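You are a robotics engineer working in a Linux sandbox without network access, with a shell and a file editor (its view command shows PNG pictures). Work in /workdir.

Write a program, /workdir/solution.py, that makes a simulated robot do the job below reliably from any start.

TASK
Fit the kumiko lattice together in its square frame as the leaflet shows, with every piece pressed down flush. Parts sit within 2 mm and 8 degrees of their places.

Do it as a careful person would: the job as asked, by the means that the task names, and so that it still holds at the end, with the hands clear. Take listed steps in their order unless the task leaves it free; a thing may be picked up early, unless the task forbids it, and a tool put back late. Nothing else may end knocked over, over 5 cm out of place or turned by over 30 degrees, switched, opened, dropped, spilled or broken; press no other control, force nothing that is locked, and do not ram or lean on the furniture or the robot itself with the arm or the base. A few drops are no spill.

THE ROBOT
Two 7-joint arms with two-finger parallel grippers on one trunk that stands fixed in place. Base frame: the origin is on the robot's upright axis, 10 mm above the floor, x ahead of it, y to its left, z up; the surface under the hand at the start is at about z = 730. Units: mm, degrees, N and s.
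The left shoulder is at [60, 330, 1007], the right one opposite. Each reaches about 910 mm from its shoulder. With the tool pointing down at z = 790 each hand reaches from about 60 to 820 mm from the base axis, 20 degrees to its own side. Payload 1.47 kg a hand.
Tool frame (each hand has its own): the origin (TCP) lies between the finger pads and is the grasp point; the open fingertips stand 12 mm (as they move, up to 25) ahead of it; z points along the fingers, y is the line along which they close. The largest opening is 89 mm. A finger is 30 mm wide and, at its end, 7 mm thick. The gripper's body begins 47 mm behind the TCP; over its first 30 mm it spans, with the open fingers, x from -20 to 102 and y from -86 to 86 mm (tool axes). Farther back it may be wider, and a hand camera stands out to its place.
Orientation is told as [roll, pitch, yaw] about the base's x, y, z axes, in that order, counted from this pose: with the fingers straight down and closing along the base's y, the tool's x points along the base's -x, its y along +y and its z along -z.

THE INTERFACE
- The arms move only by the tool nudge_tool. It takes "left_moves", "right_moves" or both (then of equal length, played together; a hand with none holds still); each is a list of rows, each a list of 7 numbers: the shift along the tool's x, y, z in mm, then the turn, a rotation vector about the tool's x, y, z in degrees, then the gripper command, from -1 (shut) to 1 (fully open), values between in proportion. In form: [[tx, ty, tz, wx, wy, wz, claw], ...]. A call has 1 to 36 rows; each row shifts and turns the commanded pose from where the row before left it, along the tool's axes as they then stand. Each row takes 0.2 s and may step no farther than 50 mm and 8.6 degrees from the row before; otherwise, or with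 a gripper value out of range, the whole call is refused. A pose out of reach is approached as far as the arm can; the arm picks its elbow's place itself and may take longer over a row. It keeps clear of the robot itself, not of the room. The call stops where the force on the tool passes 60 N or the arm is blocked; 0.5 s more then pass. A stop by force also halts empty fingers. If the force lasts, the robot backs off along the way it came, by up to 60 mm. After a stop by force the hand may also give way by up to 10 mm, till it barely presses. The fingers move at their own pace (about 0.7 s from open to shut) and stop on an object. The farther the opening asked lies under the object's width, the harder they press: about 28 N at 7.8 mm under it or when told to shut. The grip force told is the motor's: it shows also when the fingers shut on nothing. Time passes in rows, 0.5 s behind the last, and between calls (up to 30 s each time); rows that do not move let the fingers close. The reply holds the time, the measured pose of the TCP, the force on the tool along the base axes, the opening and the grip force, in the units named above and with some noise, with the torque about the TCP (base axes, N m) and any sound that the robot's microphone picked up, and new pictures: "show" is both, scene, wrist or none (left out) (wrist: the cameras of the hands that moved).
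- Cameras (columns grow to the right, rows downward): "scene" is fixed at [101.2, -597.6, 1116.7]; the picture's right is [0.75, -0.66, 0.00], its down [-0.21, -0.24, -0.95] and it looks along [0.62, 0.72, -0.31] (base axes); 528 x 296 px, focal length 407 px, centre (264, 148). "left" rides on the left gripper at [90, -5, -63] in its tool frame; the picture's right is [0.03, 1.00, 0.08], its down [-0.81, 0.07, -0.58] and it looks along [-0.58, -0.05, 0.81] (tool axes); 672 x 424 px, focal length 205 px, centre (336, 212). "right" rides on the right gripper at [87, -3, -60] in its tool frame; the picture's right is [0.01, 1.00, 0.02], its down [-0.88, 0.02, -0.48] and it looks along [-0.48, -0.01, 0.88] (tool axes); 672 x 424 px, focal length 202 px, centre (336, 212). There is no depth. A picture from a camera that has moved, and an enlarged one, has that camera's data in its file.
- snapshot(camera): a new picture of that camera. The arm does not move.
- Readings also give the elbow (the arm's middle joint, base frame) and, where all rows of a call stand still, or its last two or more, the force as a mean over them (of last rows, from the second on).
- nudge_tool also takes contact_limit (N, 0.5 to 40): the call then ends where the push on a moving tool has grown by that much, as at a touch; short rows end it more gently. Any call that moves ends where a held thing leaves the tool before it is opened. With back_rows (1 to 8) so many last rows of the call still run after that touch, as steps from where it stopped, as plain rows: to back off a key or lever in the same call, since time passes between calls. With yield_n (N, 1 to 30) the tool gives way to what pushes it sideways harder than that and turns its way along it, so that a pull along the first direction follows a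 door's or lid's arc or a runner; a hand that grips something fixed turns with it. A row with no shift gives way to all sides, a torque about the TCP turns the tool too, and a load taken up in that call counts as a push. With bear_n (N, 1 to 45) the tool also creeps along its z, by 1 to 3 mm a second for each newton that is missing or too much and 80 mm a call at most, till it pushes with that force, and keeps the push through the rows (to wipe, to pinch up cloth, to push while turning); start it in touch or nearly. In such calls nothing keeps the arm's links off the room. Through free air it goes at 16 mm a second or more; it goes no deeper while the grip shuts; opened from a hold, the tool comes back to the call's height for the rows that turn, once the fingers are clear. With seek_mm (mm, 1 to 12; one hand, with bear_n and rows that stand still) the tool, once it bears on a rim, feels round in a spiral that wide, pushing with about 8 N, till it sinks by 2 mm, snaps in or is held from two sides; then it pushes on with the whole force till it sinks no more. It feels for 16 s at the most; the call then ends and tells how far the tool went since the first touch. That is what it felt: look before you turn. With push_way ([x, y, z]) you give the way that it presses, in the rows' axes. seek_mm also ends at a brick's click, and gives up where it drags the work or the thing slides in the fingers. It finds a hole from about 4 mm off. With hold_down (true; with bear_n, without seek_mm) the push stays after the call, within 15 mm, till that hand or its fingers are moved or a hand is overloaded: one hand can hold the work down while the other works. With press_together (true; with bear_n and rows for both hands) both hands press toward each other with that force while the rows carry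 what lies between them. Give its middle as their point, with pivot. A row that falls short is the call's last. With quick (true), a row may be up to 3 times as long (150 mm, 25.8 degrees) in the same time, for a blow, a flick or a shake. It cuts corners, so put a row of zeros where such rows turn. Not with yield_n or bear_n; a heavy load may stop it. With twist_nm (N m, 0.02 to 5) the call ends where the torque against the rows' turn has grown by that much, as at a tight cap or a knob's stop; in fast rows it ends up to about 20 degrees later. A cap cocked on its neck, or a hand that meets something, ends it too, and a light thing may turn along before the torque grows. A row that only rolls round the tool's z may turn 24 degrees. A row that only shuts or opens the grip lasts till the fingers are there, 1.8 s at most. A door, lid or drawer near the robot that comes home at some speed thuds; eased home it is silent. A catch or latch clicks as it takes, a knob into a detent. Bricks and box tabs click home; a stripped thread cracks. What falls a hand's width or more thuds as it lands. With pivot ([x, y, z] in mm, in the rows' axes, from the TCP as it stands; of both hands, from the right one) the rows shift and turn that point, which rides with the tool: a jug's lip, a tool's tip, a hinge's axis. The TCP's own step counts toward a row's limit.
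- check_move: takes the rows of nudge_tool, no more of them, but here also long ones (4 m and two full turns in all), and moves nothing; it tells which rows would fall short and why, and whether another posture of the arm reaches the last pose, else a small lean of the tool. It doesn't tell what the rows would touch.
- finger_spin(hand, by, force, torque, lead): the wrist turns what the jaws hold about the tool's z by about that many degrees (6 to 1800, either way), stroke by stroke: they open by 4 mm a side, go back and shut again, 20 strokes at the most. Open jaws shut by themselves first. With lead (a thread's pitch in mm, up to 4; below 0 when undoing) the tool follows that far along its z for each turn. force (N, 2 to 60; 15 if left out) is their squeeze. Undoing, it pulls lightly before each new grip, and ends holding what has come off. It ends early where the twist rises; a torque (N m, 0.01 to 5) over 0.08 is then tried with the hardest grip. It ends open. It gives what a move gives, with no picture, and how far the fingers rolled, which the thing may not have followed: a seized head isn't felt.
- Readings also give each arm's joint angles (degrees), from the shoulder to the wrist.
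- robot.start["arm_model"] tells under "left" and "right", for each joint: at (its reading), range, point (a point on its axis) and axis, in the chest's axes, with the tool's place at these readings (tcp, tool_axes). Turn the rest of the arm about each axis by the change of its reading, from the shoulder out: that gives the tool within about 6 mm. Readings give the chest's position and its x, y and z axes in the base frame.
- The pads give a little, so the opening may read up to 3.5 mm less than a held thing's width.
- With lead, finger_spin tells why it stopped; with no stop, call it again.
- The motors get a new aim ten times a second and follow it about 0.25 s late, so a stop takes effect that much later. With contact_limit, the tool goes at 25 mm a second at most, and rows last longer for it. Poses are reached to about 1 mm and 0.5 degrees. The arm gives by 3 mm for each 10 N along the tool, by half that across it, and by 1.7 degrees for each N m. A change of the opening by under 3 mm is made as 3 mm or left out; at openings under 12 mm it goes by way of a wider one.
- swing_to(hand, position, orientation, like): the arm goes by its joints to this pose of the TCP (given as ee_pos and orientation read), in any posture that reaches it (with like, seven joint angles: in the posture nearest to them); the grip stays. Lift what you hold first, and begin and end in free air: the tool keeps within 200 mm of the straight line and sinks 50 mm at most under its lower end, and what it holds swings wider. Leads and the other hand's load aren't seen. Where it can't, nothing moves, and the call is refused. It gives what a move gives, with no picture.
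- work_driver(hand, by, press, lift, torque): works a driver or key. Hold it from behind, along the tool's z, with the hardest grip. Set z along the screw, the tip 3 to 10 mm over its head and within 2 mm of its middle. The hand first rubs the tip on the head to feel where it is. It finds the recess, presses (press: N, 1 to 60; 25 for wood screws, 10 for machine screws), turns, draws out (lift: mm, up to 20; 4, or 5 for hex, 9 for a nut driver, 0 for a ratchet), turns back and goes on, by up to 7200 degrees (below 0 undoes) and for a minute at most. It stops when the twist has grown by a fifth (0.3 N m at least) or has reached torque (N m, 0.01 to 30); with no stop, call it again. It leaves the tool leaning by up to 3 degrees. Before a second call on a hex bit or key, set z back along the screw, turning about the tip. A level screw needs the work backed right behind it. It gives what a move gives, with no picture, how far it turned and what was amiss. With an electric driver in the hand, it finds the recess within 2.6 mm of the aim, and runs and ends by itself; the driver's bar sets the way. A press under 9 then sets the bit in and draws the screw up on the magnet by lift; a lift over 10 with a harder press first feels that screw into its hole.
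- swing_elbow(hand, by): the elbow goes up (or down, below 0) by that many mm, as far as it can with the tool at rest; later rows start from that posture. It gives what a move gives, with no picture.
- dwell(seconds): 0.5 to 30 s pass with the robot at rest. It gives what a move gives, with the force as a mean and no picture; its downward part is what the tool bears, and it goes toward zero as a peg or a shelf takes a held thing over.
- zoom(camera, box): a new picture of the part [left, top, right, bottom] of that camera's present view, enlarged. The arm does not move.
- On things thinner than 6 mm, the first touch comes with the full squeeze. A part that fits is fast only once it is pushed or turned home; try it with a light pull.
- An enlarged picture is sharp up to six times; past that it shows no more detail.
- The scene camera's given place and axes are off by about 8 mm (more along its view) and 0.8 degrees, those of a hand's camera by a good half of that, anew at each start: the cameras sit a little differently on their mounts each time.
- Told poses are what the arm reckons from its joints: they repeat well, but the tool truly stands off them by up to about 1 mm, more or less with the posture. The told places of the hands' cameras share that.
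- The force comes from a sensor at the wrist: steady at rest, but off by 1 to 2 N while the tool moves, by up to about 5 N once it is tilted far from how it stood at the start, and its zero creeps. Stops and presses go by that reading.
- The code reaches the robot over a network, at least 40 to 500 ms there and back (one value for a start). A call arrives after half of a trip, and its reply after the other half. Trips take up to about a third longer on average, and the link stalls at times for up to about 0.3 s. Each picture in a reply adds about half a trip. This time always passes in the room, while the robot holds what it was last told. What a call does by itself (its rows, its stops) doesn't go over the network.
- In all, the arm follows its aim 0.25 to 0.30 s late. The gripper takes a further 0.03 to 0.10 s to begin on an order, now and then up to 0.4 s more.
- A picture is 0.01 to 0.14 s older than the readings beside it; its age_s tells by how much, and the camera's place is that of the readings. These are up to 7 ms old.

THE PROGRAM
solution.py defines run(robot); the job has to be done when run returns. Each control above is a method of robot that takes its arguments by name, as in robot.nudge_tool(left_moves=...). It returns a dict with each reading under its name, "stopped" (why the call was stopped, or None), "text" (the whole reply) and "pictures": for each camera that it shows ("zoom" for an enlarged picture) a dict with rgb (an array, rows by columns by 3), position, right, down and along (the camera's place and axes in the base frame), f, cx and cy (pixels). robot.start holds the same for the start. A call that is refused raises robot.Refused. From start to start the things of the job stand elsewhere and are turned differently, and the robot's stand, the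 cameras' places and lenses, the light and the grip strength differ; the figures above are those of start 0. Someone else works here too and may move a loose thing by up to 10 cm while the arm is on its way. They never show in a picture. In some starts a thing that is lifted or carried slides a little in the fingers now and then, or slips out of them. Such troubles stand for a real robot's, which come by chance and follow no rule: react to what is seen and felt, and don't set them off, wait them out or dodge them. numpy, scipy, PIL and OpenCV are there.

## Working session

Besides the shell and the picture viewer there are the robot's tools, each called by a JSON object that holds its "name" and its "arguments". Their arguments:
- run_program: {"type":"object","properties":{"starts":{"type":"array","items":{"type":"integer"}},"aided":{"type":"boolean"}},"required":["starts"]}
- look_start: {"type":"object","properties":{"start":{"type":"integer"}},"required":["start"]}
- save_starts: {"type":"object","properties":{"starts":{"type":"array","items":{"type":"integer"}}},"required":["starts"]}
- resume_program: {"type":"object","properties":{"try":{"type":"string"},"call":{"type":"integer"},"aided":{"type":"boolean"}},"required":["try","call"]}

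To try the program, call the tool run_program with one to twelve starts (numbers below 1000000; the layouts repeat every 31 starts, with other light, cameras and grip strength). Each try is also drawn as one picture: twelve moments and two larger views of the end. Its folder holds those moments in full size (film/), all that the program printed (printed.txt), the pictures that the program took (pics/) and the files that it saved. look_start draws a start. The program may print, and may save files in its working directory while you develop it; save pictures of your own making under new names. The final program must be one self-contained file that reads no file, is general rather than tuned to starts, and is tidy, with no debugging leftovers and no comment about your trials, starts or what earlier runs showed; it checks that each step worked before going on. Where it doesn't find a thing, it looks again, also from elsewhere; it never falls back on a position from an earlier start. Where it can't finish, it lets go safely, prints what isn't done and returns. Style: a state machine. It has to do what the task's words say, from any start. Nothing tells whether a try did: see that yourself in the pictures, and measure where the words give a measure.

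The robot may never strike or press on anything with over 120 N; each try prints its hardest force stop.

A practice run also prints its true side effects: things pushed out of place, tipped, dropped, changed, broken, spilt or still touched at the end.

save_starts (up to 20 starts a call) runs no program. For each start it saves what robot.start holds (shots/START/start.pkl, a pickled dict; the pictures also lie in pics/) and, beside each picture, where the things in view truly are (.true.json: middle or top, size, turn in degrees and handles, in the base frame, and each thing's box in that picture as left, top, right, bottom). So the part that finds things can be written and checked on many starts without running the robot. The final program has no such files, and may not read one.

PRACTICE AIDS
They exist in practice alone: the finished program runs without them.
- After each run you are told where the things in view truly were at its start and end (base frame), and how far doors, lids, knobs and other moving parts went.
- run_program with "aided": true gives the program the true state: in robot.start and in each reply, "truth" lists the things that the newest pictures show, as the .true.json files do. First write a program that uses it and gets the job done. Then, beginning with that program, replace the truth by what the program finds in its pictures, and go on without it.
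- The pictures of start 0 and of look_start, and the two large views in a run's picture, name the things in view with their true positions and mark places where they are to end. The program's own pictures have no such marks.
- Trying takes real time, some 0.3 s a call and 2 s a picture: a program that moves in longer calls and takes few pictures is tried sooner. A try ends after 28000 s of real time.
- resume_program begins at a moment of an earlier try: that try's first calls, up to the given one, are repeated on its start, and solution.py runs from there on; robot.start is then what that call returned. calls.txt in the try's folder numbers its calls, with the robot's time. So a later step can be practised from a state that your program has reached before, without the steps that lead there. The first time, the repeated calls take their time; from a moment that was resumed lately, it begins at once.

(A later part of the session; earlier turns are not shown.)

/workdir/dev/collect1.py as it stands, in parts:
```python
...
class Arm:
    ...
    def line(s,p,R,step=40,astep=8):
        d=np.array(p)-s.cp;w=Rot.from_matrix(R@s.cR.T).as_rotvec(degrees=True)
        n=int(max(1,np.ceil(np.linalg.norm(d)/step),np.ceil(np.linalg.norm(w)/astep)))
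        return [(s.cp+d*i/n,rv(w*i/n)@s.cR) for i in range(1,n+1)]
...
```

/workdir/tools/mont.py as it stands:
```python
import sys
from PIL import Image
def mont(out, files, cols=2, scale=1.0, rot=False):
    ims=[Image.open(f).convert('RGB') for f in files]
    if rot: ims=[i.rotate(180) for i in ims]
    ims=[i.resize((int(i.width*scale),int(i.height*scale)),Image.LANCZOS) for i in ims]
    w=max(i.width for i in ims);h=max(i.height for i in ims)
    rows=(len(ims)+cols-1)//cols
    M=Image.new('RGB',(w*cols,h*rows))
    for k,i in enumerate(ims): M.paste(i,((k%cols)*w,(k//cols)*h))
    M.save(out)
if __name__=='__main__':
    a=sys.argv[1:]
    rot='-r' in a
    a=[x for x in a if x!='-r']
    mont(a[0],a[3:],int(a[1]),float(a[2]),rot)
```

```bash
cd /workdir && sed -E 's/ q \[[^]]*\]//; s/  +/ /g' runs/009_start1/log.txt | cut -c1-620
```

```text
 TRUE 0 lattice frame [662.0, -1.0, 758.0] -98.0 0 [743.0, 773.0]
 TRUE 1 long bar [654.0, 164.0, 753.0] 4.0 0 [743.0, 762.0]
 TRUE 2 long bar [640.0, 196.0, 753.0] 1.0 0 [743.0, 762.0]
 TRUE 3 long bar [678.0, 223.0, 753.0] 179.0 180 [743.0, 762.0]
 TRUE 4 long bar [655.0, 265.0, 753.0] 176.0 180 [743.0, 762.0]
l go t 11.4 p [654. 162.5 807.1] e [ 0. -1.5 1.1 -0.19 -0.11 -0.4 ] F [0.1 0.1 0.3] M [-0.01 0.01 0. ] op 19.5 0.0 None rt 1.4
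 elbow [266.1, 238.9, 1200.9] margin 106
l servo t 12.7 p [653.7 164.4 806.1] e [-0.3 -1.1 1.2 -0.38 -0.23 -0.3 ] F [0.1 0.2 0.2] M [-0.03 0.01 0. ] op 19.5 0.0 None rt 0.7
l servo t 14.0 p [654.6 163.7 806. ] e [ 0.3 -1.4 1.2 0.11 -0.19 -0.2 ] F [0. 0.1 0.1] M [-0.01 0. 0. ] op 19.5 0.2 None rt 0.7
l servo t 15.3 p [653.6 164.2 806.2] e [-0.1 -1.2 1.4 -0.08 -0.31 -0.1 ] F [-0.3 0.1 0. ] M [-0.01 -0.05 0. ] op 19.5 0.1 None rt 0.8
l servo t 16.6 p [654.2 163.8 805.6] e [ 0.1 -1.4 1. -0.28 -0.32 0. ] F [-0.1 0.2 -0.2] M [-0.03 -0.03 0. ] op 19.5 0.0 None rt 0.7
snap rt 0.7
l go t 19.3 p [654.7 164.6 776. ] e [ 0.6 -0.6 1.4 -0.27 -0.42 0. ] F [0.1 0.2 0.1] M [-0.04 0. 0.01] op 19.5 0.0 None rt 1.2
 TEXT clock: 19.3 | left_ee_pos: [654.7, 164.6, 776.0] | left_orientation: [0.2, 0.1, -175.9] | left_force: [0.1, 0.2, 0.1] | left_moment: [-0.04, 0.0, 0.01] | left_opening: 19.5 | left_gripper_force: 0.0 | left_joint angles: [26.4, 42.3, -13.6, 90.0, 12.4, 49.0, 12.2] | left_elbow: [275.9, 237.0, 1188.8] | right_ee_pos: [480.1, -290.1, 1000.2] | right_orientation: [0.0, 0.0, 179.9] | right_force: [0.2, -0.7, -0.1] | right_moment: [0.09, 0.04, 0.01] | right_opening: 88.8 | right_gripper_force: 0.0 | right_joint angles: [-37.4, -13.5, 39.3, 122.3, 9.2, 68.5, -2.2] | right_elbow: [56.8, -285.9, 1300.9] | left joint
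l grip t 20.8 p [654.4 164.5 775.8] e [ 0.3 -0.7 1.2 -0. 0. -0. ] F [-0.4 0.4 0.4] M [-0.04 0.01 -0.01] op 9.2 27.7 None rt 1.8
 TEXT clock: 20.8 | left_ee_pos: [654.4, 164.5, 775.8] | left_orientation: [-0.1, -0.3, -175.9] | left_force: [-0.4, 0.4, 0.4] | left_mean force: [-0.36, 0.32, 0.15] | left_moment: [-0.04, 0.01, -0.01] | left_opening: 9.2 | left_gripper_force: 27.7 | left_joint angles: [26.5, 42.6, -13.7, 89.4, 12.2, 49.8, 12.4] | left_elbow: [277.2, 236.0, 1188.2] | right_ee_pos: [480.1, -290.1, 1000.2] | right_orientation: [0.0, 0.0, 179.9] | right_force: [0.2, -0.4, -0.1] | right_mean force: [0.16, -0.36, 0.01] | right_moment: [0.05, 0.04, 0.01] | right_opening: 88.8 | right_gripper_force: 0.0 | right_joint angles: [-37.4, -13
 TRUE 1 long bar [654.0, 164.0, 753.0] 4.0 0 [743.0, 762.0]
l go t 23.2 p [653.6 164.1 825.7] e [-0.5 -1.1 1.1 -0.01 0.1 -0. ] F [-0.2 0.1 -0.1] M [-0.01 -0.03 0. ] op 9.2 27.2 None rt 2.2
 TRUE 1 long bar [653.0, 164.0, 803.0] 4.0 0 [793.0, 812.0]
l go t 28.0 p [627.4 2.5 823.3] e [ 0.01 -1.36 1.3 -0.38 0.16 -0.1 ] F [-0.1 0. 0.2] M [ 0. -0.02 0. ] op 9.2 28.0 None rt 3.9
 elbow [278.0, 219.0, 1177.0] margin 67
l servo t 29.3 p [626.9 4.2 810. ] e [-0.48 -1.03 1.3 -0.31 -0.06 -0.1 ] F [-0.4 0.1 0.2] M [-0.01 -0.06 0. ] op 9.2 27.8 None rt 1.2
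l servo t 30.7 p [627.7 3.7 809.9] e [-0.17 -1.19 1.2 -0.24 -0.27 -0.1 ] F [0. 0. 0.2] M [ 0. -0.01 0. ] op 9.2 28.0 None rt 1.3
l servo t 32.0 p [627.4 3.8 809.8] e [-0.15 -1.26 1. 0.1 -0.01 -0.1 ] F [-0.2 0.1 0.2] M [ 0. -0.03 0. ] op 9.2 27.6 None rt 1.1
l servo t 33.3 p [627.3 4.1 810.4] e [-0.24 -1.02 1.4 -0.3 0.04 -0.1 ] F [-0.1 0. 0.3] M [ 0. -0.02 0. ] op 9.2 28.1 None rt 1.2
 TRUE 0 lattice frame [662.0, -1.0, 758.0] -98.0 0 [743.0, 773.0]
 TRUE 1 long bar [627.0, 4.0, 787.0] -98.0 1 [776.0, 798.0]
l go t 35.6 p [629.3 4.2 810.2] e [-0.24 -0.92 1.2 -0.18 0.13 -0.1 ] F [-0.3 0.4 -0.1] M [-0.06 -0.05 0. ] op 9.2 27.9 None rt 1.0
l go t 37.4 p [629.3 4.2 805.9] e [-0.24 -0.92 20.9 0.2 -0.03 0. ] F [-0.4 0.1 0.2] M [-0.01 -0.03 0.03] op 9.2 28.1 stopped in row 5 (left hand): the force on the tool changed by as much as was asked; the commanded pose now lies on the row's line, as far along as the tool got rt 2.4
 TEXT clock: 37.4 | left_ee_pos: [629.3, 4.2, 805.9] | left_orientation: [0.0, -0.1, 82.1] | left_force: [-0.4, 0.1, 0.2] | left_moment: [-0.01, -0.03, 0.03] | left_opening: 9.2 | left_gripper_force: 28.1 | left_joint angles: [25.7, 46.9, 6.0, 75.5, -5.3, 58.0, -65.2] | left_elbow: [282.0, 217.1, 1169.0] | right_ee_pos: [480.1, -290.1, 1000.2] | right_orientation: [0.0, 0.0, 179.9] | right_force: [0.0, -0.2, -0.2] | right_moment: [0.02, 0.0, 0.0] | right_opening: 88.8 | right_gripper_force: 0.1 | right_joint angles: [-37.4, -13.5, 39.3, 122.3, 9.2, 68.5, -2.1] | right_elbow: [56.8, -285.9, 1300.9] | left joints a
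 TRUE 0 lattice frame [662.0, -1.0, 758.0] -98.0 0 [743.0, 773.0]
 TRUE 1 long bar [629.0, 4.0, 783.0] -98.0 0 [774.0, 792.0]
 dwell p [629.5 4.1 806.3] e [ 0.2 -0.1 0.4 0. 0. 0. ] F [-0.1 0.2 0.2] M [-0.02 -0.02 0. ]
l seek t 43.7 p [629.1 3.3 796.6] e [-0.2 -0.9 -9.3 3.95 -0.66 -0.3 ] F [-0.8 0.1 1.2] M [-0.07 0.04 -0.01] op 9.2 28.1 stopped in row 3 (left hand): it sank and bears again, or is held from two sides; the commanded pose is now the measured one rt 7.4
 TEXT clock: 43.7 | left_ee_pos: [629.1, 3.3, 796.6] | left_orientation: [-0.1, -4.1, 81.8] | left_force: [-0.8, 0.1, 1.2] | left_mean force: [-1.36, 0.16, 5.67] | left_moment: [-0.07, 0.04, -0.01] | left_opening: 9.2 | left_gripper_force: 28.1 | left_joint angles: [28.2, 48.9, 4.3, 73.0, -8.2, 59.9, -63.0] | left_elbow: [283.1, 206.0, 1159.9] | right_ee_pos: [480.1, -290.1, 1000.2] | right_orientation: [0.0, 0.0, 179.9] | right_force: [0.2, -0.3, -0.1] | right_mean force: [0.16, -0.13, -0.13] | right_moment: [0.05, 0.04, 0.0] | right_opening: 88.8 | right_gripper_force: 0.1 | right_joint angles: [-37.4, -13.5, 3
 TRUE 0 lattice frame [662.0, -1.0, 758.0] -98.0 0 [743.0, 773.0]
 TRUE 1 long bar [629.0, 5.0, 774.0] -98.0 5 [755.0, 793.0]
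 dwell p [629.2 3.1 796.6] e [ 0.1 -0.2 0. -0. -0. -0.1] F [-0.4 0.4 0.3] M [-0.06 -0.01 -0.02]
l go t 48.7 p [629.3 3.2 804.3] e [ 0.2 -0.1 -0.3 -0. -0. -0.1] F [-0.4 0.1 0.1] M [-0.02 -0.04 -0.02] op 9.2 28.0 None rt 3.7
 dwell p [629.3 3.3 804. ] e [ 0.2 0. -0.6 0. 0. 0. ] F [-0.3 0.1 0. ] M [-0.02 -0.05 0. ]
 TRUE 0 lattice frame [662.0, -1.0, 758.0] -98.0 0 [743.0, 773.0]
 TRUE 1 long bar [629.0, 5.0, 781.0] -98.0 5 [762.0, 800.0]
l side t 52.8 p [630.2 3.3 804. ] e [ 0.1 0. -0.6 0.01 0.1 -0.39] F [-2.1 0. -0.2] M [-0.08 0.02 -0.18] op 9.2 27.3 None rt 2.4
l side t 54.3 p [630.6 3.7 804.2] e [-0.5 0.4 -0.4 0.13 0.18 -0.49] F [-3. 0. -0.4] M [-0.01 0.02 -0.27] op 9.7 27.0 None rt 2.8
l side t 55.8 p [631.4 3.6 803.9] e [-0.7 0.3 -0.7 -0.05 0.31 -0.78] F [-4.2 1.4 0.9] M [-0.1 0.12 -0.43] op 9.7 28.2 None rt 2.8
l side t 57.3 p [629.7 3.2 804.5] e [ 0.6 -0.1 -0.1 -0. -0. -0.1] F [-0.4 0.4 -0.1] M [-0.04 -0.01 -0.03] op 9.7 27.7 None rt 3.2
l side t 58.8 p [628.6 3.1 804.1] e [ 0.5 -0.2 -0.5 -0.01 -0.1 0.09] F [ 0.3 0.5 -0.2] M [-0.06 -0.08 0.06] op 9.2 27.7 None rt 3.1
l side t 60.3 p [628.2 3.6 804.2] e [ 1.1 0.3 -0.4 -0.01 -0.1 0.19] F [ 1.1 -0.2 0.2] M [-0.09 -0.1 0.15] op 9.2 28.0 None rt 3.1
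l side t 61.8 p [627.4 3.7 804.3] e [ 1.3 0.4 -0.3 -0.03 -0.2 0.49] F [2.5 0.4 0.1] M [-0.07 -0.1 0.26] op 9.7 28.0 None rt 3.0
l side t 63.3 p [629.4 3.5 804. ] e [ 0.3 0.2 -0.6 -0. -0. -0.1] F [-0.8 0.2 -0.2] M [-0.04 -0.04 -0.05] op 9.2 27.9 None rt 2.9
 TRUE 0 lattice frame [662.0, -1.0, 758.0] -98.0 0 [743.0, 773.0]
 TRUE 1 long bar [630.0, 5.0, 781.0] -98.0 5 [762.0, 800.0]
l grip t 65.9 p [629.6 3.6 804.1] e [ 0.5 0.3 -0.5 0. 0. -0.2] F [-0.5 0.2 0.2] M [-0.03 -0.08 0. ] op 20.4 0.1 None rt 2.2
 TEXT clock: 65.9 | left_ee_pos: [629.6, 3.6, 804.1] | left_orientation: [-0.1, -4.1, 81.6] | left_force: [-0.5, 0.2, 0.2] | left_mean force: [-0.5, 0.17, 0.13] | left_moment: [-0.03, -0.08, 0.0] | left_opening: 20.4 | left_gripper_force: 0.1 | left_joint angles: [28.0, 48.4, 4.5, 72.7, -8.2, 60.8, -63.2] | left_elbow: [282.0, 206.9, 1163.1] | right_ee_pos: [480.1, -290.1, 1000.2] | right_orientation: [0.0, 0.0, 179.9] | right_force: [0.4, -0.4, 0.2] | right_mean force: [0.22, -0.26, -0.03] | right_moment: [0.06, 0.06, 0.0] | right_opening: 88.8 | right_gripper_force: 0.1 | right_joint angles: [-37.4, -13.5, 39.3
 TRUE 0 lattice frame [662.0, -1.0, 758.0] -98.0 0 [743.0, 773.0]
 TRUE 1 long bar [630.0, 4.0, 774.0] -99.0 5 [755.0, 793.0]
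l go t 68.5 p [628.9 3.1 864.9] e [-0.2 -0.2 0.3 0. 0. -0.2] F [-0.2 0.2 0.1] M [-0.03 -0.04 0. ] op 20.4 0.1 None rt 0.9
 TRUE 0 lattice frame [662.0, -1.0, 758.0] -98.0 0 [743.0, 773.0]
 TRUE 1 long bar [630.0, 4.0, 774.0] -99.0 5 [755.0, 793.0]
```

```bash
cd /workdir
python3 -c "
import pickle,numpy as np
d=pickle.load(open('runs/008_start3/rec.pkl','rb'))
r=d['rec'][2]
print({k:v for k,v in r['pic'].items() if k!='rgb'})
print([k for k in r['keys']])
"
python3 - <<'E'
import json,numpy as np
def seg(x):
    c=np.array(x['centre'][:2]);a=np.radians(x['yaw']);return c,np.array([np.cos(a),np.sin(a)]),x['size'][0]/2
for s in range(12):
    t=json.load(open(f'/workdir/shots/{s}/pics/000_scene.true.json'))['things']
    u=t[0]['size'][0]/206
    out=[]
    for i in range(1,13):
        if t[i]['name'] not in('long bar','cross piece'): continue
        c,d,L=seg(t[i]);P=c+np.linspace(-15,15,7)[:,None]*d;g=99
        for j in range(1,13):
            if j==i or t[j]['name'] not in('long bar','cross piece'): continue
            c2,d2,L2=seg(t[j]);k=np.clip((P-c2)@d2,-L2,L2);g=min(g,np.linalg.norm(P-c2-k[:,None]*d2,axis=1).min()-(8.04 if i<5 else 6.1)*u)
        out.append(int(g))
    print(s,t[0]['centre'],t[0]['yaw'],round(u,2),out,[x['tilt'] for x in t if x['tilt'] not in(0,180)])
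E
python3 tools/mont.py view/a.png 2 1.5 shots/0/pics/000_scene.png runs/009_start1/pics/0{13,22,47}_scene.png 2>&1 | tail -1; ls runs/009_start1/pics runs/009_start1/film | head -80 | tr '\n' ' '
```

```text
{'position': array([ 649.6, -116.9,  956.9]), 'right': array([-0.9954, -0.0957,  0.0087]), 'down': array([-0.078 ,  0.8565,  0.5104]), 'along': array([-0.0562,  0.5074, -0.8599]), 'f': 167.3, 'cx': 336.0, 'cy': 212.0, 'age_s': 0.028}
['stopped', 'text', 'taken']
0 [692.0, 75.0, 755.0] -90.0 1.19 [30, 20, 18, 38, 16, 18, 52, 35, 27, 19, 19, 42] [11]
1 [662.0, -1.0, 758.0] -98.0 1.17 [22, 17, 16, 31, 25, 13, 27, 53, 30, 12, 17, 55] [10]
2 [606.0, -27.0, 760.0] -93.0 1.04 [28, 25, 25, 27, 26, 28, 27, 31, 22, 13, 27, 28] []
3 [641.0, -27.0, 770.0] -90.0 1.04 [47, 7, 5, 50, 20, 31, 50, 72, 27, 28, 20, 18] [12]
4 [644.0, -77.0, 768.0] -91.0 1.18 [47, 19, 16, 16, 22, 18, 61, 42, 17, 17, 21, 20] []
5 [670.0, -8.0, 758.0] -89.0 1.08 [29, 10, 11, 50, 51, 23, 15, 17, 30, 26, 22, 36] [15]
6 [661.0, -1.0, 771.0] -91.0 1.18 [49, 2, 1, 33, 29, 28, 34, 47, 33, 39, 35, 34] [11]
7 [683.0, 106.0, 760.0] -82.0 1.2 [37, 16, 17, 21, 33, 16, 19, 62, 25, 28, 23, 21] [12]
8 [675.0, -13.0, 756.0] -98.0 1.03 [30, 25, 25, 37, 36, 29, 76, 17, 40, 15, 15, 12] []
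9 [682.0, -31.0, 766.0] -88.0 1.16 [34, 15, 19, 31, 26, 33, 85, 78, 46, 23, 20, 19] []
10 [715.0, -76.0, 754.0] -97.0 1.19 [40, 6, 6, 51, 36, 16, 15, 69, 43, 16, 15, 47] [12]
11 [701.0, 70.0, 753.0] -91.0 1.1 [54, 15, 15, 43, 45, 46, 21, 61, 20, 21, 11, 16] []
FileNotFoundError: [Errno 2] No such file or directory: 'runs/009_start1/pics/013_scene.png'
runs/009_start1/film: 00_0s.png 01_8s.png 02_14s.png 03_21s.png 04_29s.png 05_38s.png 06_44s.png 07_50s.png 08_56s.png 09_64s.png 10_66s.png 11_70s.png  runs/009_start1/pics: 000_left.json 000_left.png 000_right.json 000_right.png 000_scene.json 000_scene.png 004_scene.json 004_scene.png 005_left.json 005_left.png 012_left.json 012_left.png 016_scene.json 016_scene.png 017_left.json 017_left.png 019_scene.json 019_scene.png 020_left.json 020_left.png 027_scene.json 027_scene.png 028_left.json 028_left.png 031_scene.json 031_scene.png 032_left.json 032_left.png 036_scene.json 036_scene.png 037_left.json 037_left.png 042_scene.json 042_scene.png 043_left.json 043_left.png 054_scene.json 054_scene.png 055_left.json 055_left.png 057_scene.json 057_scene.png 058_left.json 058_left.png 060_scene.json 060_scene.png 061_left.json 061_left.png 
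```

```bash
cd /workdir && python3 tools/mont.py view/a.png 2 1.4 runs/009_start1/pics/0{16,27}_scene.png runs/009_start1/pics/0{17,28}_left.png; python3 -c "
import json
for s in (3,6,10):
    t=json.load(open(f'shots/{s}/pics/000_scene.true.json'))['things']
    print(s,[(x['centre'][:2],x['yaw']) for x in t[1:5]])
"
```

```text
3 [([697.0, 122.0], 9.0), ([686.0, 179.0], 4.0), ([666.0, 193.0], -171.0), ([673.0, 254.0], -172.0)]
6 [([686.0, 144.0], -1.0), ([605.0, 197.0], 6.0), ([680.0, 216.0], -175.0), ([702.0, 262.0], -173.0)]
10 [([741.0, 73.0], -7.0), ([750.0, 123.0], -5.0), ([757.0, 139.0], 172.0), ([746.0, 204.0], 179.0)]
```

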